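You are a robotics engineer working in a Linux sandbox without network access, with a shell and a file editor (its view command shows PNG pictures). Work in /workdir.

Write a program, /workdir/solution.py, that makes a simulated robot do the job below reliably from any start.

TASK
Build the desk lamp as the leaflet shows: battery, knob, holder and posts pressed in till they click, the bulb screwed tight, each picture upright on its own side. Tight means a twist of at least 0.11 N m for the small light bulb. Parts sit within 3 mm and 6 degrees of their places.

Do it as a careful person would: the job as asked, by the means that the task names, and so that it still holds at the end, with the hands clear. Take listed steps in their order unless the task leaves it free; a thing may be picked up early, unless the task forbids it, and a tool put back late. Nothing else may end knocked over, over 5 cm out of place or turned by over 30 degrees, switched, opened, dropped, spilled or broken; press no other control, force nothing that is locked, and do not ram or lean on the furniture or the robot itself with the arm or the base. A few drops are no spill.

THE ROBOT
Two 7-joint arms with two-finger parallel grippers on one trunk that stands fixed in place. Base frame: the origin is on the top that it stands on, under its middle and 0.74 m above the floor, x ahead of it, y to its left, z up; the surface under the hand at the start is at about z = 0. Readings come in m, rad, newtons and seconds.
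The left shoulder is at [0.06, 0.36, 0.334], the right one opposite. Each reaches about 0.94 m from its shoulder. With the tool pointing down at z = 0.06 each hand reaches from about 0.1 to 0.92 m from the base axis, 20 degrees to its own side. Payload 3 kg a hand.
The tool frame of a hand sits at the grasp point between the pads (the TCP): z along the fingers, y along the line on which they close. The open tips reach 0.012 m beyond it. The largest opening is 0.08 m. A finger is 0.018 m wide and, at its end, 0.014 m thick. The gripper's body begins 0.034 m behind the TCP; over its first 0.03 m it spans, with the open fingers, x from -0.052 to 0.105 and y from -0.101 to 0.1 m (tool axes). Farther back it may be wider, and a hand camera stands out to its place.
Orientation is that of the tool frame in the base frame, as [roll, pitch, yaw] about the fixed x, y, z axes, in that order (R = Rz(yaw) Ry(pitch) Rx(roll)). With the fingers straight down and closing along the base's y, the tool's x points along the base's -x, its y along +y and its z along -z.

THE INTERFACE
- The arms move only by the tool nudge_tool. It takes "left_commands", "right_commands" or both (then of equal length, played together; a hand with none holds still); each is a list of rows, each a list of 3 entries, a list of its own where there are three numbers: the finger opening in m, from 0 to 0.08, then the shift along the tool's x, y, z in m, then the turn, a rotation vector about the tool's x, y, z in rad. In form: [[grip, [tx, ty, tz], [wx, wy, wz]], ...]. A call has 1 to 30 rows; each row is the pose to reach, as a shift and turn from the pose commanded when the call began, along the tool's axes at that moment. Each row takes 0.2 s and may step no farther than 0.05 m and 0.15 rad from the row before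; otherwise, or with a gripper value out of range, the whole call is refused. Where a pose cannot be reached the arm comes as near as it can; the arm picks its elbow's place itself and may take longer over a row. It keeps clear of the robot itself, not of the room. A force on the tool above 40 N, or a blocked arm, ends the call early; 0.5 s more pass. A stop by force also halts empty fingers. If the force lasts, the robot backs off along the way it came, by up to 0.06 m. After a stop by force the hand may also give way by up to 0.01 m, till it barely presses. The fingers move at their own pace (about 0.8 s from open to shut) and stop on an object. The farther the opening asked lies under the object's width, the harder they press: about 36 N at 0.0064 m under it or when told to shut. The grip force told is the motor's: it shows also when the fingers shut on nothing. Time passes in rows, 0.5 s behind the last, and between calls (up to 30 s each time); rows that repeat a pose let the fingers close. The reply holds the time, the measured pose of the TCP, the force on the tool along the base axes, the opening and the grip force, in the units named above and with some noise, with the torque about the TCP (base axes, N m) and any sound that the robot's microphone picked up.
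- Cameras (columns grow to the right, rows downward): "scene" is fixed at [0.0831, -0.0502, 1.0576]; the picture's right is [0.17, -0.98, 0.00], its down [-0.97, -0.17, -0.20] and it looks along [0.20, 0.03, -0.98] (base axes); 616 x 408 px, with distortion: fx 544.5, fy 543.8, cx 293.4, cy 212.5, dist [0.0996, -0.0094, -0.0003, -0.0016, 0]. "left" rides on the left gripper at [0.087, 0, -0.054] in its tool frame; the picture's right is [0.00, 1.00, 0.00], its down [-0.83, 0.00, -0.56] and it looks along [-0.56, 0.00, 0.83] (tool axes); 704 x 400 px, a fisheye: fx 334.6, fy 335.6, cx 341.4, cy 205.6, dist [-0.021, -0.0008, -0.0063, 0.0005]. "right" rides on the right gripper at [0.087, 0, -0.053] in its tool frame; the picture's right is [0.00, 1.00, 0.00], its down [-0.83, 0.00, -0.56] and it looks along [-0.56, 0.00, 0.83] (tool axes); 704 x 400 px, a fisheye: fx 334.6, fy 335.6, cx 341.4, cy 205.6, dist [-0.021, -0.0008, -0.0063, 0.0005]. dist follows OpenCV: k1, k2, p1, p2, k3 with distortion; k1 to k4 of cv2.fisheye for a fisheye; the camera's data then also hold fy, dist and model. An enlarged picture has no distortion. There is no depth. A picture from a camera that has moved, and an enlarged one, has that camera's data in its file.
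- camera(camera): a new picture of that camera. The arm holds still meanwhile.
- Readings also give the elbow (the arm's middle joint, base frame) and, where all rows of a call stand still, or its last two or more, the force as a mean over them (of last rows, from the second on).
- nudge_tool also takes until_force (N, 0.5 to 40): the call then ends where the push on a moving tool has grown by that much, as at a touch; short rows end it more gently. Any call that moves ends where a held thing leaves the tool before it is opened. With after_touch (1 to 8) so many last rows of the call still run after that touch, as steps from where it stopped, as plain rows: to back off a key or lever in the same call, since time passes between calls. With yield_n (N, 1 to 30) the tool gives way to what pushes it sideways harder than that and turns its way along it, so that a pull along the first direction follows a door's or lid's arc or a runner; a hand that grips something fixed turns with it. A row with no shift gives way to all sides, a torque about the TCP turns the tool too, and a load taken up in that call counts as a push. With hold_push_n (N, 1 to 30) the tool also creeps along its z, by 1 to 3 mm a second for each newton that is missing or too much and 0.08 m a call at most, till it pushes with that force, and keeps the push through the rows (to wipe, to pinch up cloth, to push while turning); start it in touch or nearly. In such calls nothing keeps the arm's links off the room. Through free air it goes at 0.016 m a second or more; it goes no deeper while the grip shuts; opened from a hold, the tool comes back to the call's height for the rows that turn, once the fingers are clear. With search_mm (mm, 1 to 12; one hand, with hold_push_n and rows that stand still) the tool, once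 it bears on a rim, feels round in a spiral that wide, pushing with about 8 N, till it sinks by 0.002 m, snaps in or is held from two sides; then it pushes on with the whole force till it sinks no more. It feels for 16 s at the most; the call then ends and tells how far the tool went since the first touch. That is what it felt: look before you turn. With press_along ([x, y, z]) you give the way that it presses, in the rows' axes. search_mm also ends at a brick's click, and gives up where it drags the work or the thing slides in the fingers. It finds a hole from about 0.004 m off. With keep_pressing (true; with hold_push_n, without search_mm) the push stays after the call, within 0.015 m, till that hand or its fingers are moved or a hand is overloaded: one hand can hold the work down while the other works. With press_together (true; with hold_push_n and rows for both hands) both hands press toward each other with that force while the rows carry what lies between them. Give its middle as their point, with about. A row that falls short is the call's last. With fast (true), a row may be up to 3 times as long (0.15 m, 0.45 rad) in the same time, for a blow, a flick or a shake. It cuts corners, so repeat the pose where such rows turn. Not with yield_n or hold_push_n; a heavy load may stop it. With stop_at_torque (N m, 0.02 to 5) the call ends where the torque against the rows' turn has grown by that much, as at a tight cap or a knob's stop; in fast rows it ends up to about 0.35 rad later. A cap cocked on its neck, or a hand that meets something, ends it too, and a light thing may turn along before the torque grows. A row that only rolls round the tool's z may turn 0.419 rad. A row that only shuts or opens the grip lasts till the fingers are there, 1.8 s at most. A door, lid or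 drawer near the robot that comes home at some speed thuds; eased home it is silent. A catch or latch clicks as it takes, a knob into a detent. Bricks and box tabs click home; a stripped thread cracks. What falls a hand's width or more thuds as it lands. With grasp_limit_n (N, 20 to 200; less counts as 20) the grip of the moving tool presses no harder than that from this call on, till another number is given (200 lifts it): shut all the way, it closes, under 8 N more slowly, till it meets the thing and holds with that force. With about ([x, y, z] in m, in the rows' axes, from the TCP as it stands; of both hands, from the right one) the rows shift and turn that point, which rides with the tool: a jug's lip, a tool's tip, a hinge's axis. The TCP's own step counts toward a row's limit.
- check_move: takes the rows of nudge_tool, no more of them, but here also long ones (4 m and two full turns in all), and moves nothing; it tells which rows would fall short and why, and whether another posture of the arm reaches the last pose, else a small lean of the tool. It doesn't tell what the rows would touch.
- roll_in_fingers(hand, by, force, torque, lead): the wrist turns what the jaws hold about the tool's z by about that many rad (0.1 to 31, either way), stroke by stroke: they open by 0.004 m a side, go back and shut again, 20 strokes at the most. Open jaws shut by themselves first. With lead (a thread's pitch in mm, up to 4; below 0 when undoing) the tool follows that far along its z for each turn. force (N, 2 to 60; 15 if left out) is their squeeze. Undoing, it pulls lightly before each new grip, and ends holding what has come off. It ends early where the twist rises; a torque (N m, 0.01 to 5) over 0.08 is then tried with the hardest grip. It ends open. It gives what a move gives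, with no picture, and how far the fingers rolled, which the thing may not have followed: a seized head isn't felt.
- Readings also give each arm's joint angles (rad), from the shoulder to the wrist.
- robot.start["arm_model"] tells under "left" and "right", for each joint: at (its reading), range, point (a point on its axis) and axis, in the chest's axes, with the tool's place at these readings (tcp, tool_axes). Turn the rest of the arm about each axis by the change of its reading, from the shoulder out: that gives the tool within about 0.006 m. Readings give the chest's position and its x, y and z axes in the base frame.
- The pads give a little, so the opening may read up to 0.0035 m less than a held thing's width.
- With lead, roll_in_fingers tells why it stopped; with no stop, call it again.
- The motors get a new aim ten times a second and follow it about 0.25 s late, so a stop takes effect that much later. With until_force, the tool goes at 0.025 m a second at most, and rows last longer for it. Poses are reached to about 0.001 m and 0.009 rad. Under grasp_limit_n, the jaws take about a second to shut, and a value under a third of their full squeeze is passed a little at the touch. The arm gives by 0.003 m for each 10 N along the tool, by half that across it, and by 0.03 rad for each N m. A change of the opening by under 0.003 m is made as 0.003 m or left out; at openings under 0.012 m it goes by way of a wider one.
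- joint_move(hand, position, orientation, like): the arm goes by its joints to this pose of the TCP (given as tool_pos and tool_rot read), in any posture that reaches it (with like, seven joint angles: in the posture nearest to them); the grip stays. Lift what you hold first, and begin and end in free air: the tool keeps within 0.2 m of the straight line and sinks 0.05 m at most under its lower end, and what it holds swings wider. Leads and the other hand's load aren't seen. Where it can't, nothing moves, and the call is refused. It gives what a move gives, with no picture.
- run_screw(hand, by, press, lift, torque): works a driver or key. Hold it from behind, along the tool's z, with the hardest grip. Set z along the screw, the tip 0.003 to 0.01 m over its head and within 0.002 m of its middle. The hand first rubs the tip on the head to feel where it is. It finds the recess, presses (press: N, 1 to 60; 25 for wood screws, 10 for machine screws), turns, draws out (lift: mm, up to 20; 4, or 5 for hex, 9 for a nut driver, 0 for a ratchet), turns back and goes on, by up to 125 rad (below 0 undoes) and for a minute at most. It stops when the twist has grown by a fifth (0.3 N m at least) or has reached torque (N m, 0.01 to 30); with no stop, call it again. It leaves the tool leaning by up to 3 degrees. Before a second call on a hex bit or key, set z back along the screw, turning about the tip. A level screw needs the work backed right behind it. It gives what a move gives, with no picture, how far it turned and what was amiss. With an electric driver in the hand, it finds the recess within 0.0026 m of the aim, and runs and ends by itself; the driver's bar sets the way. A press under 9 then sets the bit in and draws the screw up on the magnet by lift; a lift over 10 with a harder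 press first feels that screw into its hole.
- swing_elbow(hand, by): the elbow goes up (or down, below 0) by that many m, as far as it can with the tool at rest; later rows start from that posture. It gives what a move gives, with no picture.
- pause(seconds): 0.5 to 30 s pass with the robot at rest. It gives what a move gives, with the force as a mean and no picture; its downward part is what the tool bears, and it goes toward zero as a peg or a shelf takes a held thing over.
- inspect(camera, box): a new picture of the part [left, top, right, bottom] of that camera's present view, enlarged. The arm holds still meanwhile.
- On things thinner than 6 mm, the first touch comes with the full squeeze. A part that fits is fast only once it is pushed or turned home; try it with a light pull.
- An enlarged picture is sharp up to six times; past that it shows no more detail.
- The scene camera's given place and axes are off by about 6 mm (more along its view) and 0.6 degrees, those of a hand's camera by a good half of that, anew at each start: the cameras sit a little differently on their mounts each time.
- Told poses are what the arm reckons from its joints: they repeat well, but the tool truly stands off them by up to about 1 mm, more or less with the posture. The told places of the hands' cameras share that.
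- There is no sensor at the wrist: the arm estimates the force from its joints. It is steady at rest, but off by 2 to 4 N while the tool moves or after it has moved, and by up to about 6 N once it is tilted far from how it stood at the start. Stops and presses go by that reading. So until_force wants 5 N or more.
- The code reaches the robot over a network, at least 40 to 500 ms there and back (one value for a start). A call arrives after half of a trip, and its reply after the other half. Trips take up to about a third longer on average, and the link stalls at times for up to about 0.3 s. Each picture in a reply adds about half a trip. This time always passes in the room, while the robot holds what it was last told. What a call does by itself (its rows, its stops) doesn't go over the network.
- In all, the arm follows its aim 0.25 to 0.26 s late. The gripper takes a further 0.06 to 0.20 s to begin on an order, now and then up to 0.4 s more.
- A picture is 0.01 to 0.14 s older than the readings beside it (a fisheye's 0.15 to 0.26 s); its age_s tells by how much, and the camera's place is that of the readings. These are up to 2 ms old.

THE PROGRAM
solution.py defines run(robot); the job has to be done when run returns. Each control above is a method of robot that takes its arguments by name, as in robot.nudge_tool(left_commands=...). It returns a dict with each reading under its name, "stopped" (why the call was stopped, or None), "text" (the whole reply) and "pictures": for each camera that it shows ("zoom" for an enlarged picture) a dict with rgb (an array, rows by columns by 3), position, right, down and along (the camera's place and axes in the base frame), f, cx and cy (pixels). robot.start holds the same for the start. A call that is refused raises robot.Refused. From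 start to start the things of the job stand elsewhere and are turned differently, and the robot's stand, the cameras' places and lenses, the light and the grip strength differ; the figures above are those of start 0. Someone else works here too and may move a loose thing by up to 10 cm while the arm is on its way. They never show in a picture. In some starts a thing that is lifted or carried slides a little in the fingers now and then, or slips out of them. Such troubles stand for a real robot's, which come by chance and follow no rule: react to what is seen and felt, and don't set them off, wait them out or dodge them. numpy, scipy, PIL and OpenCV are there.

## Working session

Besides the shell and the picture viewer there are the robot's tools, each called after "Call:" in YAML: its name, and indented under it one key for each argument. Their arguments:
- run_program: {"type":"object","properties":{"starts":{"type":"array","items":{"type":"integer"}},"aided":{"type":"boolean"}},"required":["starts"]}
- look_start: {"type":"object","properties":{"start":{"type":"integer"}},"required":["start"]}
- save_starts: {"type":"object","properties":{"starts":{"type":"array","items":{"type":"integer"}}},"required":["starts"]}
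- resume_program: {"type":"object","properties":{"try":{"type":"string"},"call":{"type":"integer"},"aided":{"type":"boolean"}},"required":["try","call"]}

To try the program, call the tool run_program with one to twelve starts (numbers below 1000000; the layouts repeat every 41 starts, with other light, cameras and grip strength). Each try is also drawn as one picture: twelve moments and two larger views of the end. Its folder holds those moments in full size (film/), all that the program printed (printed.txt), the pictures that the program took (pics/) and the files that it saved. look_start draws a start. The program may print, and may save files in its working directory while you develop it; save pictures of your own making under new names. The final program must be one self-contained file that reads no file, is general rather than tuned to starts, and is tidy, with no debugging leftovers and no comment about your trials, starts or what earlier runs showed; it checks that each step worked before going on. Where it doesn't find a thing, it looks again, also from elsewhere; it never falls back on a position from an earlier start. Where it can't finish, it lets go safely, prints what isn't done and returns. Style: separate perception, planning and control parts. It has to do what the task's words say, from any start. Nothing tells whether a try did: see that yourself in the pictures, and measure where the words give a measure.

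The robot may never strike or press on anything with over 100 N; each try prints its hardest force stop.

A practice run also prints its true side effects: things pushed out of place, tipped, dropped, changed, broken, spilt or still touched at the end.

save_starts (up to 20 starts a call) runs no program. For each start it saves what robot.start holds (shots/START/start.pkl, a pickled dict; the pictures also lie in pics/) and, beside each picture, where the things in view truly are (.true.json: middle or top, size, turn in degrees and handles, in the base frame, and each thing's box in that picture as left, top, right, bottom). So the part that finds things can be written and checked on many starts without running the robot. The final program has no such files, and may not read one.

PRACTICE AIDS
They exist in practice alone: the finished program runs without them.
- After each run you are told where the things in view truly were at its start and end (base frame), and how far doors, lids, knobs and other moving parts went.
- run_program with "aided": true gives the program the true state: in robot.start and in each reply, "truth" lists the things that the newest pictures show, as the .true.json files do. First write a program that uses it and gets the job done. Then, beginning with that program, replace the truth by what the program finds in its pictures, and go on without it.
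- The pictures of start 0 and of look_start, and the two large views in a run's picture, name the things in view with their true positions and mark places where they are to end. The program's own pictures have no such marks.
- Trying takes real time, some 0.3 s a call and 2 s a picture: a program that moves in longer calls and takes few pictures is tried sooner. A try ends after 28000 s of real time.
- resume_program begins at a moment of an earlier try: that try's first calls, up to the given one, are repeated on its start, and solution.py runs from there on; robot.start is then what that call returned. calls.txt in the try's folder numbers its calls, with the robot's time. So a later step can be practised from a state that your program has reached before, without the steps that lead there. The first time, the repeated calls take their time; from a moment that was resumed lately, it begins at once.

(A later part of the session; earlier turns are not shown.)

```bash
cd /workdir/dev; cat p9_build.py
```

```text
# ======================================================================================
# Control: building the lamp
# ======================================================================================

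TOUCH = 8.0


class Fitting:
    """One attempt to make a held part fast in its seat; `aside` moves the aim off the seat by a little."""

    PRESS, TIGHT, LEAD, THREAD = 32.0, 0.11, 2.8 * MM, 5 * math.pi
    MOUTH, HOME = 2.5 * MM, 2.0 * MM

    def __init__(self, crew, scout, part, reach, aside):
        self.crew, self.scout, self.part, self.reach, self.aside = crew, scout, part, reach, aside
        self.world, self.arm = crew.world, crew.arms[reach.hand]
        self.seat = inv(self.world.things["base"].pose) @ reach.pose
        self.clicks_before, self.turned, self.fast, self.tool = crew.link.clicks, 0.0, False, reach.tool

    @property
    def place(self):
        return self.world.things["base"].pose @ self.seat

    @property
    def proud(self):
        return (inv(self.place) @ self.arm.held.pose)[2, 3]

    @property
    def at_rim(self):
        return self.proud > self.part.entry - self.MOUTH

    @property
    def clicked(self):
        return self.crew.link.clicks > self.clicks_before

    def over(self, height):
        """The tool pose that holds the part at a height over its seat."""
        return shift(z=height) @ self.place @ self.aside @ inv(self.arm.load.pose)

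    def gauge_panel(self):
        """Measures a panel where its lower end, which is hard to tell from the base's wood, shows against the table."""
        near = max(np.array([(35.5, 0, 3), (-35.5, 0, 3)]) * MM, key=lambda end: apply(self.arm.load.pose, end)[0])
        self.arm.glide(self.crew.tactics.backdrop(self.reach, apply(self.arm.load.pose, near)))
        self.scout.gauge(self.arm.hand)
        self.arm.glide(self.reach.before, 0.015)

    def line_up(self):
        """Brings the part to just over its seat; False if a close look shows that the reach has to be planned anew."""
        arm, part = self.arm, self.part
        self.crew.travel(arm.hand, self.reach.posture)
        if part.fit == "slide":
            self.gauge_panel()
        for height in (0.016, 0.008):
            self.scout.locate(arm.hand, "base")
            if part.fit != "slide":
                self.scout.gauge(arm.hand)
            distance, angle = gap(self.over(self.reach.short), self.reach.tool)
            if distance > 0.008 or angle > 0.1:
                return False
            if arm.steer(self.over(part.entry + height), until_force=TOUCH):
                arm.rise(0.02)
                raise Setback(f"the {part.name} met something over its seat")
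        arm.home_in(self.over(part.entry + 0.002), arm.load.pose[:3, 3])
        return True

    def lower(self):
        """Lowers the part till it bears: slowly through the mouth and over the last stretch."""
        entry, end = self.part.entry, self.reach.short - 0.002
        heights = [*np.arange(entry + 0.001, entry - 0.004, -0.0012), *np.arange(entry - 0.005, 0.012, -0.008),
                   *np.arange(min(entry - 0.005, 0.01), end, -0.002), end]
        for _ in range(3):
            rest = [self.over(height) for height in heights if height < self.proud or height == end]
            if not self.arm.play(rest, until_force=TOUCH) or self.part.fit != "slide" or self.at_rim or self.proud < self.HOME:
                return

    def draw_back(self, distance):
        if distance:
            self.arm.glide(shift(*-distance * self.place[:3, 0]) @ self.arm.aim, 0.001)

    def insert(self, feel):
        """Lowers the part and presses what has to click; with `feel`, it first feels round for the way in."""
        arm, fit, short = self.arm, self.part.fit, self.reach.short
        self.clicks_before = self.crew.link.clicks
        self.lower()
        if feel and fit in ("click", "loose") and self.at_rim and not self.clicked:
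            arm.play([arm.aim] * 5, hold_push_n=12.0, search_mm=2.5, press_along=(-arm.pose[2, :3]).tolist())
        if fit == "click" and not self.clicked:
            arm.relax()
            self.draw_back(self.part.draw)
            arm.glide(shift(z=short - 0.012 - self.proud) @ arm.aim, 0.0015, until_force=self.PRESS * (0.6 if short else 1))
        arm.relax()
        if fit in ("click", "loose") and not self.clicked:
            self.scout.gauge(arm.hand)
        still_out = {"click": self.part.entry - 0.0015, "screw": 0.011, "slide": 0.012, "loose": 0.004}[fit]
        if self.proud > still_out and not (fit == "click" and self.clicked):
            arm.rise(self.part.entry + 0.012 - self.proud)
            raise Setback(f"the {self.part.name} didn't go in")

    def release(self):
        self.tool, self.fast = self.arm.aim, self.part.fit in ("slide", "loose") or self.part.fit == "click" and self.clicked
        self.world.put(self.part.name, Thing(self.part.shape, self.place), "base")
        self.arm.let_go(self.reach.grasp.opening, shift(z=0.06) @ self.tool)

    def over_globe(self, height=0.0):
        """The tool pose, upright and turned as the hand is now, from which the bulb is screwed."""
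        x, y, z = apply(self.place, (0, 0, 0.048 + height))
        return flat_pose(x, y, yaw_of(self.arm.pose @ FINGERS_DOWN), z) @ FINGERS_DOWN

    def straddle_globe(self):
        """Brings the open fingers round the globe and back to where a stroke begins; returns that stroke's length."""
        arm = self.arm
        if arm.steer(self.over_globe(), until_force=2 * TOUCH):
            arm.rise(0.05)
            raise Setback("the fingers don't get round the bulb")
        first, length = self.crew.tactics.stroke(arm.hand, arm.joints, self.over_globe(), arm.grip)
        with suppress(OutOfReach):
            arm.glide(self.over_globe() @ turn(z=first))
        arm.steer(self.over_globe())
        return length

    def screw(self):
        """Runs the bulb down its thread, then tightens it under a push that keeps the light base from turning along."""
        arm, stopped, firm = self.arm, False, 0
        arm.grip = 0.05
        arm.steer(self.over_globe(0.04))
        while not stopped and (free_run := self.THREAD - 1.2 - self.turned) > 0.1:
            rolled, stopped = arm.roll(min(self.straddle_globe(), free_run), self.TIGHT, self.LEAD)
            self.turned += rolled
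        for _ in range(14):
            angle = min(self.straddle_globe(), 0.37)
            firm = firm + 1 if arm.wring(angle, squeeze=28.0, push=13.0) > 2 * self.TIGHT else 0
            self.turned += angle
            self.fast = firm >= (1 if self.turned > self.THREAD + 0.2 else 4)
            if self.fast:
                break
        arm.rise(0.06)

    def press_home(self):
        """Presses a part that is all but in its seat down with a fingertip."""
        arm, tool, clicks = self.arm, self.tool, self.crew.link.clicks
        tip = np.array([np.clip(-0.3 * tool[2, 0], -0.009, 0.009), 0.005, 0.012])
        on_top = shift(*apply(self.place, (self.part.draw, 0, self.part.shape.high[2])) - apply(tool, tip)) @ tool
        arm.steer(shift(z=0.04) @ on_top)
        arm.set_grip(0.0)
        arm.steer(shift(z=-0.002) @ on_top, until_force=TOUCH)
        self.draw_back(2 * self.part.draw)
        arm.steer(shift(z=-0.014) @ arm.aim, 0.002, until_force=self.PRESS if self.part.fit == "click" else 12.0)
        arm.rise(0.05)
        arm.set_grip(0.04)
        self.fast = self.crew.link.clicks > clicks

    def make_sure(self):
        """Screws or presses the part home unless it is fast, and looks whether it is down; tells whether it is."""
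        arm, part = self.arm, self.part
        for _ in range(3):
            if not self.fast:
                self.crew.return_to(arm.hand, shift(z=0.06) @ self.tool, self.reach.posture)
                self.scout.locate(arm.hand, "base")
                self.screw() if part.fit == "screw" else self.press_home()
            self.scout.locate(arm.hand, "base")
            proud = self.scout.confirm(arm.hand, part.name)
            if self.fast and self.turned > 0.9 * self.THREAD or proud < self.HOME and (self.fast or part.fit != "screw"):
                return True
            self.fast = False
        self.world.put(part.name, Thing(part.shape, shift(z=proud) @ self.place))
        return False


class Builder:
    """Brings part after part from where it lies to its seat."""

    PATIENCE, STEPS_A_PART = 12, 40
    FEELING = [(0, 0), (0, 0), (0, 0), (1, 0), (-1, 0), (0, 1), (0, -1), (2, 0), (-2, 0)]

    def __init__(self, robot):
        self.crew = Crew(robot)
        self.scout = Scout(self.crew)
        self.world, self.tactics, self.arms = self.crew.world, self.crew.tactics, self.crew.arms
        self.misses, self.source, self.berths, self.fitting = 0, None, {}, None

    @property
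    def holder(self):
        """The arm that holds a part, or None."""
        return next((arm for arm in self.arms.values() if arm.part), None)

    def close_on(self, arm, part, grasp, pose):
        """Goes straight in to the grasp, shuts the fingers and makes sure that the part is between them."""
        tool = pose @ grasp.pose
        arm.grip = grasp.opening
        if arm.steer(tool @ shift(z=-0.035), until_force=TOUCH) or arm.steer(tool, until_force=TOUCH):
            grazed = gap(arm.pose, tool)[0] < 0.0025
            arm.glide(arm.aim @ shift(z=-0.001 if grazed else -0.04))
            if not grazed:
                raise Lost(part.name, "or something else was in the fingers' way")
        arm.set_grip(0.0)
        arm.link.rest()
        if not max(grasp.width - 0.0036, arm.EMPTY) < arm.width < grasp.width + 0.002:
            arm.let_go(grasp.opening, tool @ shift(z=-0.06))
            raise Lost(part.name, "didn't come to lie between the fingers")
        in_hand = inv(arm.pose) @ pose
        in_hand[1, 3] -= apply(in_hand, grasp.pose[:3, 3])[1]
        arm.hold(part, in_hand)

    def pick(self, part, reach):
        """Picks the part up, unless a close look shows that the reach has to be planned anew."""
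        arm = self.arms[reach.hand]
        self.crew.travel(reach.hand, reach.posture)
        arm.set_grip(reach.grasp.gape)
        self.scout.locate(reach.hand, part.name)
        pose = self.world.things[part.name].pose
        distance, angle = gap(pose @ reach.grasp.pose, reach.tool)
        if distance < 0.005 and angle < 0.1 and self.tactics.feasible([replace(reach, pose=pose)], [part.name]):
            self.close_on(arm, part, reach.grasp, pose)
            self.source = pose, self.world.carriers[part.name]
            self.world.take(part.name)
            arm.rise(0.045, 0.012)

    def put_down(self, part, reach):
        arm = self.arms[reach.hand]
        self.crew.travel(reach.hand, reach.posture)
        self.scout.gauge(reach.hand)
        if gap(reach.pose @ inv(arm.load.pose), reach.pose @ reach.grasp.pose)[0] > 0.004:
            return
        arm.steer(shift(z=reach.short - 0.5 * MM) @ reach.pose @ inv(arm.load.pose), until_force=6.0)
        self.world.put(part.name, Thing(part.shape, reach.pose), self.source[1] if reach.pose is self.source[0] else None)
        arm.let_go(reach.grasp.opening, arm.aim @ shift(z=-0.06))

    def hand_over(self, part, give, take):
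        giver, taker = self.arms[give.hand], self.arms[take.hand]
        self.crew.travel(give.hand, give.posture)
        giver.steer(give.tool)
        self.crew.travel(take.hand, take.posture, alone=False)
        taker.set_grip(take.grasp.gape)
        self.scout.gauge(give.hand)
        view = self.crew.look(take.hand, grown(giver.held, 0.008))
        pose, match = in_fingers(view, giver.held, giver.pose, IN_OTHER_HAND)
        pose = pose if match > 0.3 else giver.held.pose
        distance, angle = gap(pose @ take.grasp.pose, take.tool)
        giver.load.pose = inv(giver.pose) @ pose
        if distance < 0.008 and angle < 0.12 and self.tactics.clearance(giver.grasp, take.grasp) > 2 * MM:
            self.close_on(taker, part, take.grasp, pose)
            giver.let_go(give.grasp.opening, giver.aim @ shift(z=-0.06))

    def seat(self, part, reach):
        """Lines the part up over its seat, lowers it in and lets go."""
        x, y = np.array(self.FEELING[self.misses % len(self.FEELING)]) * MM
        fitting = Fitting(self.crew, self.scout, part, reach, shift(x * (2 if part.fit == "slide" else 1) + part.draw / 3, y))
        self.fitting, self.berths["base"] = fitting, fitting.seat
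        if fitting.line_up():
            self.misses += 1
            fitting.insert(feel=self.misses % 2 == 0)
            fitting.release()

    def shove(self, reach, push):
        """Pushes the base along the table with open fingers."""
        arm = self.arms[reach.hand]
        self.crew.travel(reach.hand, reach.posture)
        arm.set_grip(arm.WIDE)
        self.scout.locate(reach.hand, "base")
        base = self.world.things["base"]
        if gap(base.pose @ reach.grasp.pose, reach.tool)[0] > 0.005:
            return
        if not arm.steer(reach.tool, until_force=TOUCH):
            arm.glide(shift(*push + 0.009 * unit(push)) @ arm.aim, 0.003, until_force=20.0)
            pushed = (arm.pose[:3, 3] - reach.tool[:3, 3]) @ unit(push) - 0.009
            self.world.move("base", shift(*max(pushed, 0) * unit(push)) @ base.pose)
            arm.glide(shift(*-0.006 * unit(push)) @ arm.aim)
        arm.rise(0.06)
        self.scout.locate(reach.hand, "base")

    def way_back(self, arm):
        """A reach that puts the arm's load back where it was taken from, or None."""
        return cheapest(self.tactics.laying(arm.part, arm.hand, arm.grasp, [self.source[0]]))

    def advance(self, part):
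        """Takes the part one step toward its seat."""
        arm, finals = self.holder, self.tactics.final_grasps(part)
        if arm is None:
            step, reaches = self.pick, [self.tactics.pick(part, self.world.things[part.name].pose, finals).reach]
            if reaches[0] is None and (shove := self.tactics.shove(part)):
                return self.shove(*shove)
        elif reach := cheapest(self.tactics.seatings(part, arm.hand, [arm.grasp])):
            step, reaches = self.seat, [reach]
        elif meeting := self.tactics.meeting(part, arm.hand, arm.grasp, finals):
            step, reaches = self.hand_over, meeting
        else:
            step, reaches = self.put_down, [self.tactics.resting_place(part, arm.hand, arm.grasp, finals) or self.way_back(arm)]
        if reaches[0] is None:
            raise Setback(f"there is no way on with the {part.name}")
        try:
            step(part, *reaches)
        except Setback:
            self.tactics.tried += reaches
            raise

    def is_seated(self, part):
        return self.world.carriers.get(part.name) == "base"

    def fit(self, part):
        """Works at one part till it is seated; looks over the table again when things go astray or setbacks pile up."""
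        self.misses, self.tactics.tried, self.berths = 0, [], {}
        if carrier := self.world.carriers[part.name]:
            self.berths[carrier] = inv(self.world.things[carrier].pose) @ self.world.things[part.name].pose
        setbacks, doubtful = 0, False
        for _ in range(self.STEPS_A_PART):
            try:
                if self.world.astray or doubtful:
                    doubtful = False
                    self.scout.resurvey(part, self.berths)
                if not self.is_seated(part):
                    self.advance(part)
                elif self.fitting.make_sure():
                    return
                else:
                    raise Setback(f"the {part.name} stands proud")
            except Setback as setback:
                print(f"Setback: {setback}")
                setbacks += 1
                doubtful = setbacks % 4 == 3
                if isinstance(setback, Lost) and not (self.holder and setback.name == part.name):
                    self.world.astray.add(setback.name)
                if setbacks == self.PATIENCE:
                    break
        raise Setback(f"the {part.name} couldn't be fitted")

    def build(self):
        for attempts_left in (2, 1, 0):
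            try:
                self.scout.survey()
                break
            except Setback as setback:
                print(f"Setback: {setback}")
                if not attempts_left:
                    raise
        for part in STEPS:
            self.fit(part)

    def withdraw(self):
        """Puts down whatever is still held and takes both hands clear."""
        for _ in range(3):
            try:
                if arm := self.holder:
                    if reach := self.way_back(arm):
                        self.put_down(arm.part, reach)
                for hand in HANDS:
                    self.crew.park(hand)
                if not self.holder:
                    return
            except Setback as setback:
                print(f"Setback: {setback}")


def run(robot):
    builder = Builder(robot)
    try:
        builder.build()
        print("The lamp is built.")
    except Setback as setback:
        undone = ", ".join(part.name for part in STEPS if not builder.is_seated(part))
        print(f"Stopped, because {setback}. Not fitted: {undone}.")
    builder.withdraw()
```

```bash
cd /workdir/dev; cat p7_control.py p8_scout.py
```

```text
# ======================================================================================
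# Control: moving the arms and taking pictures
# ======================================================================================

class Setback(Exception):
    """A step didn't work; it may be tried again."""


class Lost(Setback):
    """The named thing isn't where it was believed to be."""

    def __init__(self, name, how="isn't where it was"):
        super().__init__(f"the {name} {how}")
        self.name = name


class OutOfReach(Setback):
    """An arm couldn't follow its rows."""


class Link:
    """The connection to the robot, with its latest readings and the number of clicks heard so far."""

    def __init__(self, robot):
        self.robot, self.reading = robot, robot.start
        self.at_rest, self.clicks = True, 0

    def act(self, control, **arguments):
        try:
            reply = getattr(self.robot, control)(**arguments)
        except self.robot.Refused as refusal:
            raise Setback(f"{control} was refused: {refusal}") from refusal
        self.reading = {**self.reading, **reply}
        self.at_rest = control in ("pause", "inspect")
        self.clicks += any(sound in str(reply.get("heard")) for sound in ("snap", "click"))
        return reply

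    def rest(self):
        if not self.at_rest:
            self.act("pause", seconds=0.5)


class Arm:
    """One arm. `aim` is the tool pose from which the robot counts its rows.

    `part` is what it holds, and `load` that part's shape and pose in the tool frame."""

    WIDE, EMPTY, NO_LIMIT = 0.08, 1.0 * MM, 200

    def __init__(self, link, hand, chain):
        self.link, self.hand, self.chain = link, hand, chain
        self.aim, self.grip = self.pose, self.WIDE
        self.part, self.load, self.held_width = None, None, 0.0

    def read(self, name):
        return self.link.reading[f"{self.hand}_{name}"]

    @property
    def pose(self):
        pose = shift(*self.read("tool_pos"))
        pose[:3, :3] = Rotation.from_euler("xyz", self.read("tool_rot")).as_matrix()
        return pose

    @property
    def joints(self):
        return np.array(self.read("joint angles"))

    @property
    def width(self):
        return self.read("grip_width")

    @property
    def held(self):
        """The load in the room's frame."""
        return Thing(self.load.shape, self.pose @ self.load.pose)

    @property
    def grasp(self):
        return Grasp(inv(self.load.pose), self.width)

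    @property
    def bulk(self):
        balls = hand_spheres(self.width)
        return balls if self.load is None else np.vstack([balls, thing_spheres(self.load)])

    @property
    def fingers(self):
        return [Thing(FINGER, self.pose @ turn(z=side) @ shift(y=self.width / 2)) for side in (0, math.pi)]

    def hold(self, part, pose):
        self.part, self.load, self.held_width = part, Thing(part.shape, pose), self.width

    def forget_load(self):
        self.part = self.load = None

    def check_load(self):
        """Makes sure that what was held is still between the fingers."""
        if self.part and self.width < max(self.held_width - 0.003, self.EMPTY):
            self.link.act("pause", seconds=1.0)
            self.held_width, name = self.width, self.part.name
            if self.width < self.EMPTY:
                self.forget_load()
                raise Lost(name, "slipped out of the fingers")

    def _moved(self, reply, goal, options=()):
        fell_short = "out of reach" in reply["text"]
        self.aim = self.pose if reply["stopped"] or fell_short or "hold_push_n" in options else goal
        self.check_load()
        if fell_short:
            raise OutOfReach(f"the {self.hand} arm fell short")
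        if reply["stopped"] and not options:
            raise Setback(reply["stopped"])

    def play(self, poses, **options):
        """Runs the tool through the poses, one row each; tells whether it stopped short, as one of the options asks."""
        for first in range(0, len(poses), 30):
            batch = poses[first:first + 30]
            steps = [step_of(inv(self.aim) @ pose) for pose in batch]
            rows = [[self.grip, step[:3].tolist(), step[3:].tolist()] for step in steps]
            reply = self.link.act("nudge_tool", **{f"{self.hand}_commands": rows}, **options)
            self._moved(reply, batch[-1], options)
            if reply["stopped"]:
                return True
        return False

    def glide(self, goal, step=0.025, **options):
        """Takes the tool straight to a pose, by `step` a row."""
        move = step_of(inv(self.aim) @ goal)
        count = max(1, math.ceil(np.linalg.norm(move[:3]) / step), math.ceil(np.linalg.norm(move[3:]) / 0.1))
        return self.play([self.aim @ step_pose(move * k / count) for k in range(1, count + 1)], **options)

    def rise(self, height, step=0.025):
        self.glide(shift(z=height) @ self.aim, step)

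    def steer(self, goal, step=0.025, **options):
        """Glides from where the tool is measured to be, which takes out what it lags behind its aim."""
        self.link.rest()
        self.aim = self.pose
        return self.glide(goal, step, **options)

    def home_in(self, goal, tip):
        """Comes down onto a pose from just over it, again and again, till a point that rides with the tool stands true."""
        self.steer(shift(z=0.006) @ goal)
        for _ in range(4):
            self.play([shift(z=height) @ goal for height in (0.006, 0.006, 0.006, 0.003, 0.0)])
            self.link.rest()
            miss = (apply(self.pose, tip) - apply(goal, tip)) * (1, 1, 0)
            if np.linalg.norm(miss) < 0.35 * MM:
                return
            self.aim = shift(*0.7 * miss) @ self.aim

    def relax(self):
        """Takes off whatever push the tool is left with."""
        self.link.rest()
        self.glide(self.pose)

        self.grip = float(np.clip(opening, 0, self.WIDE))
        self.play([self.aim])

    def let_go(self, opening, away):
        self.forget_load()
        self.set_grip(opening)
        self.glide(away)

    def roll(self, angle, twist, lead):
        """Turns what stands between the open fingers along a thread; returns how far, and whether the twist rose."""
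        reply = self.link.act("roll_in_fingers", hand=self.hand, by=angle, torque=twist, lead=lead / MM)
        self.aim, self.grip = self.pose, self.width
        if reply["stopped"] and "twist" not in reply["stopped"]:
            raise Setback(reply["stopped"])
        return reply["fingers rolled"], bool(reply["stopped"])

    def wring(self, angle, squeeze, push):
        """Turns what stands between the open fingers while bearing down on it; returns the twist that was left."""
        opening, self.grip = self.grip, 0.0
        self.play([self.aim], grasp_limit_n=squeeze)
        self.play([self.aim @ turn(z=angle * share) for share in (0, 0, 0, 0, 0, 0.25, 0.5, 0.75, 1)], hold_push_n=push)
        loaded, self.grip = self.read("torque")[2], opening
        self.play([self.aim], grasp_limit_n=self.NO_LIMIT)
        return loaded - self.read("torque")[2]

    def swing(self, stops):
        """Goes by the joints through the postures, in legs short enough to stay on the planned way."""
        for stop in stops:
            start = self.joints
            legs = math.ceil(joint_span(start, stop) / 0.85)
            for q in np.linspace(start, stop, legs + 1)[1:]:
                goal = self.chain.tool_at(q)[0]
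                reply = self.link.act("joint_move", hand=self.hand, position=goal[:3, 3].tolist(), like=q.tolist(),
                                      orientation=Rotation.from_matrix(goal[:3, :3]).as_euler("xyz").tolist())
                self._moved(reply, goal)


class Eye:
    """A hand's camera. `mount` is its pose in the tool frame, put right by calibration."""

    def __init__(self, link, arm):
        self.link, self.arm = link, arm
        self.lens = link.robot.start["pictures"][arm.hand]
        told = shift(*self.lens["position"])
        told[:3, :3] = Rotation.from_matrix(np.c_[self.lens["right"], self.lens["down"], self.lens["along"]]).as_matrix()
        self.mount, self.balance = inv(arm.pose) @ told, None

    def box_round(self, points, margin):
        """The part of the fisheye picture that shows the points (camera frame), with a margin in px."""
        lens, across = self.lens, np.linalg.norm(points[:, :2], axis=1, keepdims=True)
        angle = np.arctan2(across, points[:, 2:])
        bent = angle * (1 + sum(k * angle ** (2 * n + 2) for n, k in enumerate(lens["dist"])))
        pixels = points[:, :2] / np.maximum(across, 1e-9) * bent * (lens["f"], lens["fy"]) + (lens["cx"], lens["cy"])
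        size = np.array(lens["rgb"].shape[1::-1])
        low = np.clip(pixels.min(0) - margin, size * (0.15, 0), size * (0.85, 1) - 60)
        high = np.clip(pixels.max(0) + margin, low + 60, size * (0.85, 1))
        return [int(v) for v in (*low, *high)]

    def snap(self, points, other):
        """A view of the given points of the room, or a wide one; the other arm's hand may be in the way."""
        self.link.rest()
        pose = self.arm.pose @ self.mount
        seen = box(1.4, 1.4, (1, 1)) if points is None else apply(inv(pose), points)
        picture = self.link.act("inspect", camera=self.arm.hand, box=self.box_round(seen, 12))["pictures"]["zoom"]
        view = View(picture, pose, self.balance, [*self.arm.fingers, *other.fingers, Thing(PALM, other.pose)])
        self.balance = view.balance
        return view


class Crew:
    """Both arms with their cameras, and what they know of the room."""

    BUMP = 10.0

    def __init__(self, robot):
        self.link = Link(robot)
        chains = {hand: Chain(robot.start, hand) for hand in HANDS}
        self.arms = {hand: Arm(self.link, hand, chains[hand]) for hand in HANDS}
        self.eyes = {hand: Eye(self.link, self.arms[hand]) for hand in HANDS}
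        self.world = World([chain.shoulder for chain in chains.values()])
        self.planner = Planner(self.world, chains)
        self.tactics = Tactics(self.planner)

    def body(self, hand):
        return self.planner.body(hand, self.arms[hand].joints, self.arms[hand].bulk)[0]

    def travel(self, hand, posture, alone=True):
        """Takes an arm to a posture along a free route; with `alone`, the other arm is parked first."""
        arm, other = self.arms[hand], self.arms[OTHER[hand]]
        if alone:
            self.park(other.hand)
        if np.abs(arm.joints - posture).max() < 0.04:
            return
        route = self.planner.route(hand, arm.joints, posture, arm.bulk, self.body(other.hand))
        if route is None:
            raise Setback(f"the {hand} arm finds no free way")
        if route.rise:
            arm.rise(route.rise, 0.03)
        arm.swing(route.stops)
        if route.fall and arm.glide(shift(z=-route.fall) @ arm.aim, until_force=self.BUMP):
            arm.rise(0.04)
            raise Setback(f"the {hand} hand met something on its way down")

    def return_to(self, hand, tool, posture):
        """Takes the tool to a pose in free air: straight if it is near, else by way of a posture near that pose."""
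        distance, angle = gap(self.arms[hand].pose, tool)
        if distance > 0.06 or angle > 0.1:
            self.travel(hand, posture)
        self.arms[hand].steer(tool)

    def park(self, hand):
        self.travel(hand, self.planner.homes[hand], alone=False)

    def look(self, hand, points=None):
        view = self.eyes[hand].snap(points, self.arms[OTHER[hand]])
        for arm in self.arms.values():
            arm.check_load()
        return view

    def vantages(self, hand, cameras, alone=True):
        other = None if alone else self.body(OTHER[hand])
        return self.tactics.vantages(hand, cameras, self.eyes[hand].mount, self.arms[hand].bulk, other)


# ======================================================================================
# Control: looking round, and keeping track of things
# ======================================================================================

UNSURVEYED = Shape(Solid(box((100, 800), 1100, (0, 270))),
                   bulk=[box((100, 560), 1100, (0, 135)), box((560, 800), 1100, (0, 270))])
LOOSE = {"base": BASE, "stand": FULL_STAND, "rack": FULL_RACK, "roof": ROOF,
         "battery": BATTERY, "knob": KNOB, "holder": HOLDER, "bulb": BULB}
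# Hand, the place that it looks at, and the azimuth and slant of its view.
SURVEYS = [
    [("right", (0.33, -0.25), 0.0, 0.0), ("right", (0.43, -0.05), 0.0, 0.2),
     ("left", (0.43, 0.1), 0.0, 0.2), ("left", (0.33, 0.33), 0.0, 0.0)],
    [("left", (0.2, 0.1), -1.6, 0.3), ("right", (0.2, -0.1), 1.6, 0.3),
     ("right", (0.42, -0.3), -1.2, 0.4), ("left", (0.42, 0.3), 1.2, 0.4)]]


class Scout:
    """Takes the cameras to where they are needed and puts what they show into the world."""

    def __init__(self, crew):
        self.crew, self.world = crew, crew.world

    def wide_views(self, survey):
        """Views of the table from high up; a hand that holds something leaves its share to the other."""
        views = []
        for hand, (x, y), azimuth, slant in survey:
            hand = OTHER[hand] if self.crew.arms[hand].part else hand
            cameras = [camera_pose((x, y, 0), distance, azimuth + more, slant)
                       for distance in (0.55, 0.5) for more in (0, 0.4, -0.4)]
            for _, _, posture in self.crew.vantages(hand, cameras)[:1]:
                self.crew.travel(hand, posture)
                views.append(self.crew.look(hand))
        return views

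    def search_table(self, shapes, needed):
        """Looks for the named shapes, from more sides if a needed one is missing; returns those found and the views."""
        views, found = [], {}
        for survey in SURVEYS:
            views += self.wide_views(survey)
            found |= find_things(views, {n: s for n, s in shapes.items() if n not in found}, list(found.values()))
            if not (missing := [name for name in needed if name not in found]):
                return found, views
        raise Setback(f"not found: {', '.join(missing)}")

    def survey(self):
        """Calibrates the cameras on the lamp's base, then finds everything on the table."""
        self.world.put("unsurveyed", Thing(UNSURVEYED, np.eye(4)))
        for arm in self.crew.arms.values():
            arm.glide(shift(-0.05, 0, max(0.42 - arm.pose[2, 3], 0)) @ arm.aim, 0.045)
        base = self.search_table({"base": BASE}, ["base"])[0]["base"]
        for hand in HANDS:
            base = self.calibrate(hand, base)
        found, views = self.search_table(LOOSE, LOOSE)
        for name, thing in found.items():
            self.world.put(name, Thing(thing.shape.kind, thing.pose))
        for name, place in zip(POST_NAMES, STAND_PLACES):
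            self.world.put(name, Thing(POST, found["stand"].pose @ shift(*np.array(place) * MM)), "stand")
        self.world.right_wall = (right_edge(views) or self.world.right_wall) + 0.005
        if leaflet := find_leaflet(views):
            self.world.put("leaflet", leaflet)
        self.read_rack()
        self.world.take("unsurveyed")

    def resurvey(self, part, berths):
        """Looks over the table again, for what has gone astray and for whatever else has been moved.

        `berths` are the places that the part at hand may have fallen into, as poses in their carriers' frames."""
        world = self.world
        if part.name in world.astray:
            world.take(part.name)
        shapes = {name: shape if name == "rack" else world.whole(name).shape
                  for name, shape in LOOSE.items() if name in world.things and not world.carriers[name]}
        found, views = self.search_table(shapes, world.astray & shapes.keys())
        for name, thing in found.items():
            before = world.things[name]
            end_for_end = name == "rack" and thing.pose[:3, 0] @ before.pose[:3, 0] < 0
            pose = thing.pose @ turn(z=math.pi * end_for_end)
            if name in world.astray or np.linalg.norm(apply(pose, before.shape.corners) - before.corners, axis=1).min() > 0.008:
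                world.move(name, pose)
        if part.name in world.astray and not self.in_berth(part, berths):
            self.track_down(part, views)
        world.astray.clear()

    def in_berth(self, part, berths):
        """Looks whether a lost part stands in one of its berths."""
        for carrier, local in reversed(berths.items()):
            thing = Thing(part.shape, self.world.things[carrier].pose @ local)
            for view in self.close_views(thing, (0.55, 0.55)):
                pose, match = in_seat(view, thing, self.world.others(), LODGED)
                if match > 0.35 and np.linalg.norm((pose - thing.pose)[:2, 3]) < 0.008:
                    self.world.put(part.name, thing, carrier)
                    return True
        return False

    def track_down(self, part, views):
        """Follows up what wide views show of a lost part with close ones, and makes out how it lies."""
        known, best = self.world.others(), Find(0.0, None)
        for survey in ([], SURVEYS[1]):
            for lead in leads(self.wide_views(survey) or views, part.shape, known)[:3]:
                if close := list(self.close_views(lead, (0.05, 0.55, 0.55))):
                    best = max(best, study(close, lead, known), key=lambda find: find.score)
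                if best.score > 0.6:
                    break
            if best.score > 0.45:
                return self.world.put(part.name, best.thing)
        raise Setback(f"the {part.name} isn't to be found")

    def close_views(self, thing, slants, taken=()):
        """Yields a view of a thing at each slant, from sides that differ from each other and from the cameras `taken`."""
        for slant in slants:
            cameras = [camera_pose(thing.middle, 0.2 + thing.shape.radius + farther, azimuth, slant + more)
                       for azimuth in np.arange(-3, 3.2, 0.4) for farther, more in ((0, 0), (0.06, -0.2))]
            options = [(cost + 3 * self.crew.tactics.hidden_share(camera[:3, 3], thing) + 5 * camera[2, 3]
                        - 2 * min([0.8] + [np.linalg.norm(camera[:3, 2] - other[:3, 2]) for other in taken]), hand, posture)
                       for hand in HANDS for cost, camera, posture in self.crew.vantages(hand, cameras)]
            for _, hand, posture in sorted(options, key=lambda option: option[0])[:1]:
                self.crew.travel(hand, posture)
                view = self.crew.look(hand, grown(thing, 0.025))
                taken = [*taken, view.pose]
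                yield view

    def calibrate(self, hand, base):
        """Views the base from several sides and corrects the camera's mount by it; returns the base as measured."""
        cameras = [camera_pose(base.middle, distance, azimuth, slant) for azimuth in np.arange(-3, 3.2, 0.4)
                   for distance, slant in ((0.3, 0.05), (0.3, 0.35), (0.33, 0.6))]
        vantages, views = self.crew.vantages(hand, cameras), []
        for count in (4, 3, 3):
            chosen = []
            for _ in range(min(count, len(vantages))):
                taken = [view.pose for view in views] + [camera for _, camera, _ in chosen]
                novelty = [min([gap(camera, c)[1] + 5 * gap(camera, c)[0] for c in taken], default=0) - 1.5 * cost
                           for cost, camera, _ in vantages]
                chosen.append(vantages.pop(int(np.argmax(novelty))))
            for _, _, posture in sorted(chosen, key=lambda vantage: vantage[2][6]):
                self.crew.travel(hand, posture)
                views.append(self.crew.look(hand, base.corners))
            if result := calibrate(views, base):
                self.crew.eyes[hand].mount = self.crew.eyes[hand].mount @ result[0]
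                return Thing(BASE, result[1])
        raise Setback(f"the {hand} camera can't be calibrated")

    def read_rack(self):
        """Looks at the panels' faces to tell which is which."""
        rack, views = self.world.things["rack"], []
        cameras = [camera_pose(rack.middle, 0.42, yaw_of(rack.pose) + side + more, slant)
                   for side in (-math.pi / 2, math.pi / 2) for more in (0, 0.35, -0.35) for slant in (0.5, 0.75)]
        options = [(cost + camera[2, 3] * 5, hand, posture) for hand in HANDS
                   for cost, camera, posture in self.crew.vantages(hand, cameras)]
        for _, hand, posture in sorted(options, key=lambda option: option[0])[:4]:
            self.crew.travel(hand, posture)
            views.append(self.crew.look(hand, rack.corners))
            rack = Thing(RACK, refine(views, rack, rack.pose, NEARLY, 0.005)[0])
            if panels := panels_in(rack, views):
                self.world.put("rack", rack)
                for name, thing in panels.items():
                    self.world.put(name, thing, "rack")
                return
        raise Setback("the panels can't be told apart")

    def locate(self, hand, name):
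        """Measures, from where the hand is, a thing that should be near its known pose."""
        world, arm = self.world, self.crew.arms[hand]
        name = "rack" if world.carriers[name] == "rack" else name
        if name in ("base", "rack"):
            world.move(name, flat_pose(*world.things[name].pose[:2, 3], yaw_of(world.things[name].pose)))
        with_it = POST_NAMES if name == "base" and set(POST_NAMES) <= set(world.riders(name)) else []
        thing = joined(*[world.things[each] for each in (name, *with_it)])
        blockers = world.others(name, *with_it) + ([arm.held] if arm.part else [])
        pose, match = settle(self.crew.look(hand, thing.corners), thing, NEARLY, 0.004, blockers)
        if match < 0.55 and thing.shape in STANCES and not world.carriers[name] and name != "rack":
            view = self.crew.look(hand, thing.middle + box(*[0.1 + thing.shape.radius] * 2, 0.02))
            find = spot(view, thing.shape, thing.middle, 0.06, blockers)
            if find.score > 0.5:
                closer = settle(self.crew.look(hand, find.thing.corners), find.thing, NEARLY, 0.003, blockers)
                pose, match = closer if closer[1] > match else (pose, match)
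        if match < 0.3:
            raise Lost(name)
        world.move(name, pose)

    def gauge(self, hand):
        """Measures how the hand's load sits in its fingers; tells whether it could be made out."""
        arm = self.crew.arms[hand]
        view = self.crew.look(hand, grown(arm.held, 0.004 + 0.2 * arm.load.shape.radius))
        pose, match = in_fingers(view, arm.held, arm.pose)
        if match > 0.3:
            arm.load.pose = inv(arm.pose) @ pose
        return match > 0.3

    def confirm(self, hand, name):
        """Makes sure that a part that was let go is in its seat; returns by how much its highest corner stands proud."""
        thing, others = self.world.things[name], self.world.others(name)
        first = self.crew.look(hand, grown(thing, 0.012))
        for view in itertools.chain([first], self.close_views(thing, (0.5, 0.5), [first.pose])):
            pose, match = in_seat(view, thing, others)
            off = inv(thing.pose) @ pose
            if match > 0.35 and np.linalg.norm(off[:2, 3]) < 0.0025 and gap(thing.pose, pose)[1] < 0.1:
                return off[2, 3] + max(0.0, lean_of(off) - 0.02) * np.linalg.norm(thing.shape.high[:2])
        self.world.take(name)
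        raise Lost(name, "doesn't stand at its seat")
```

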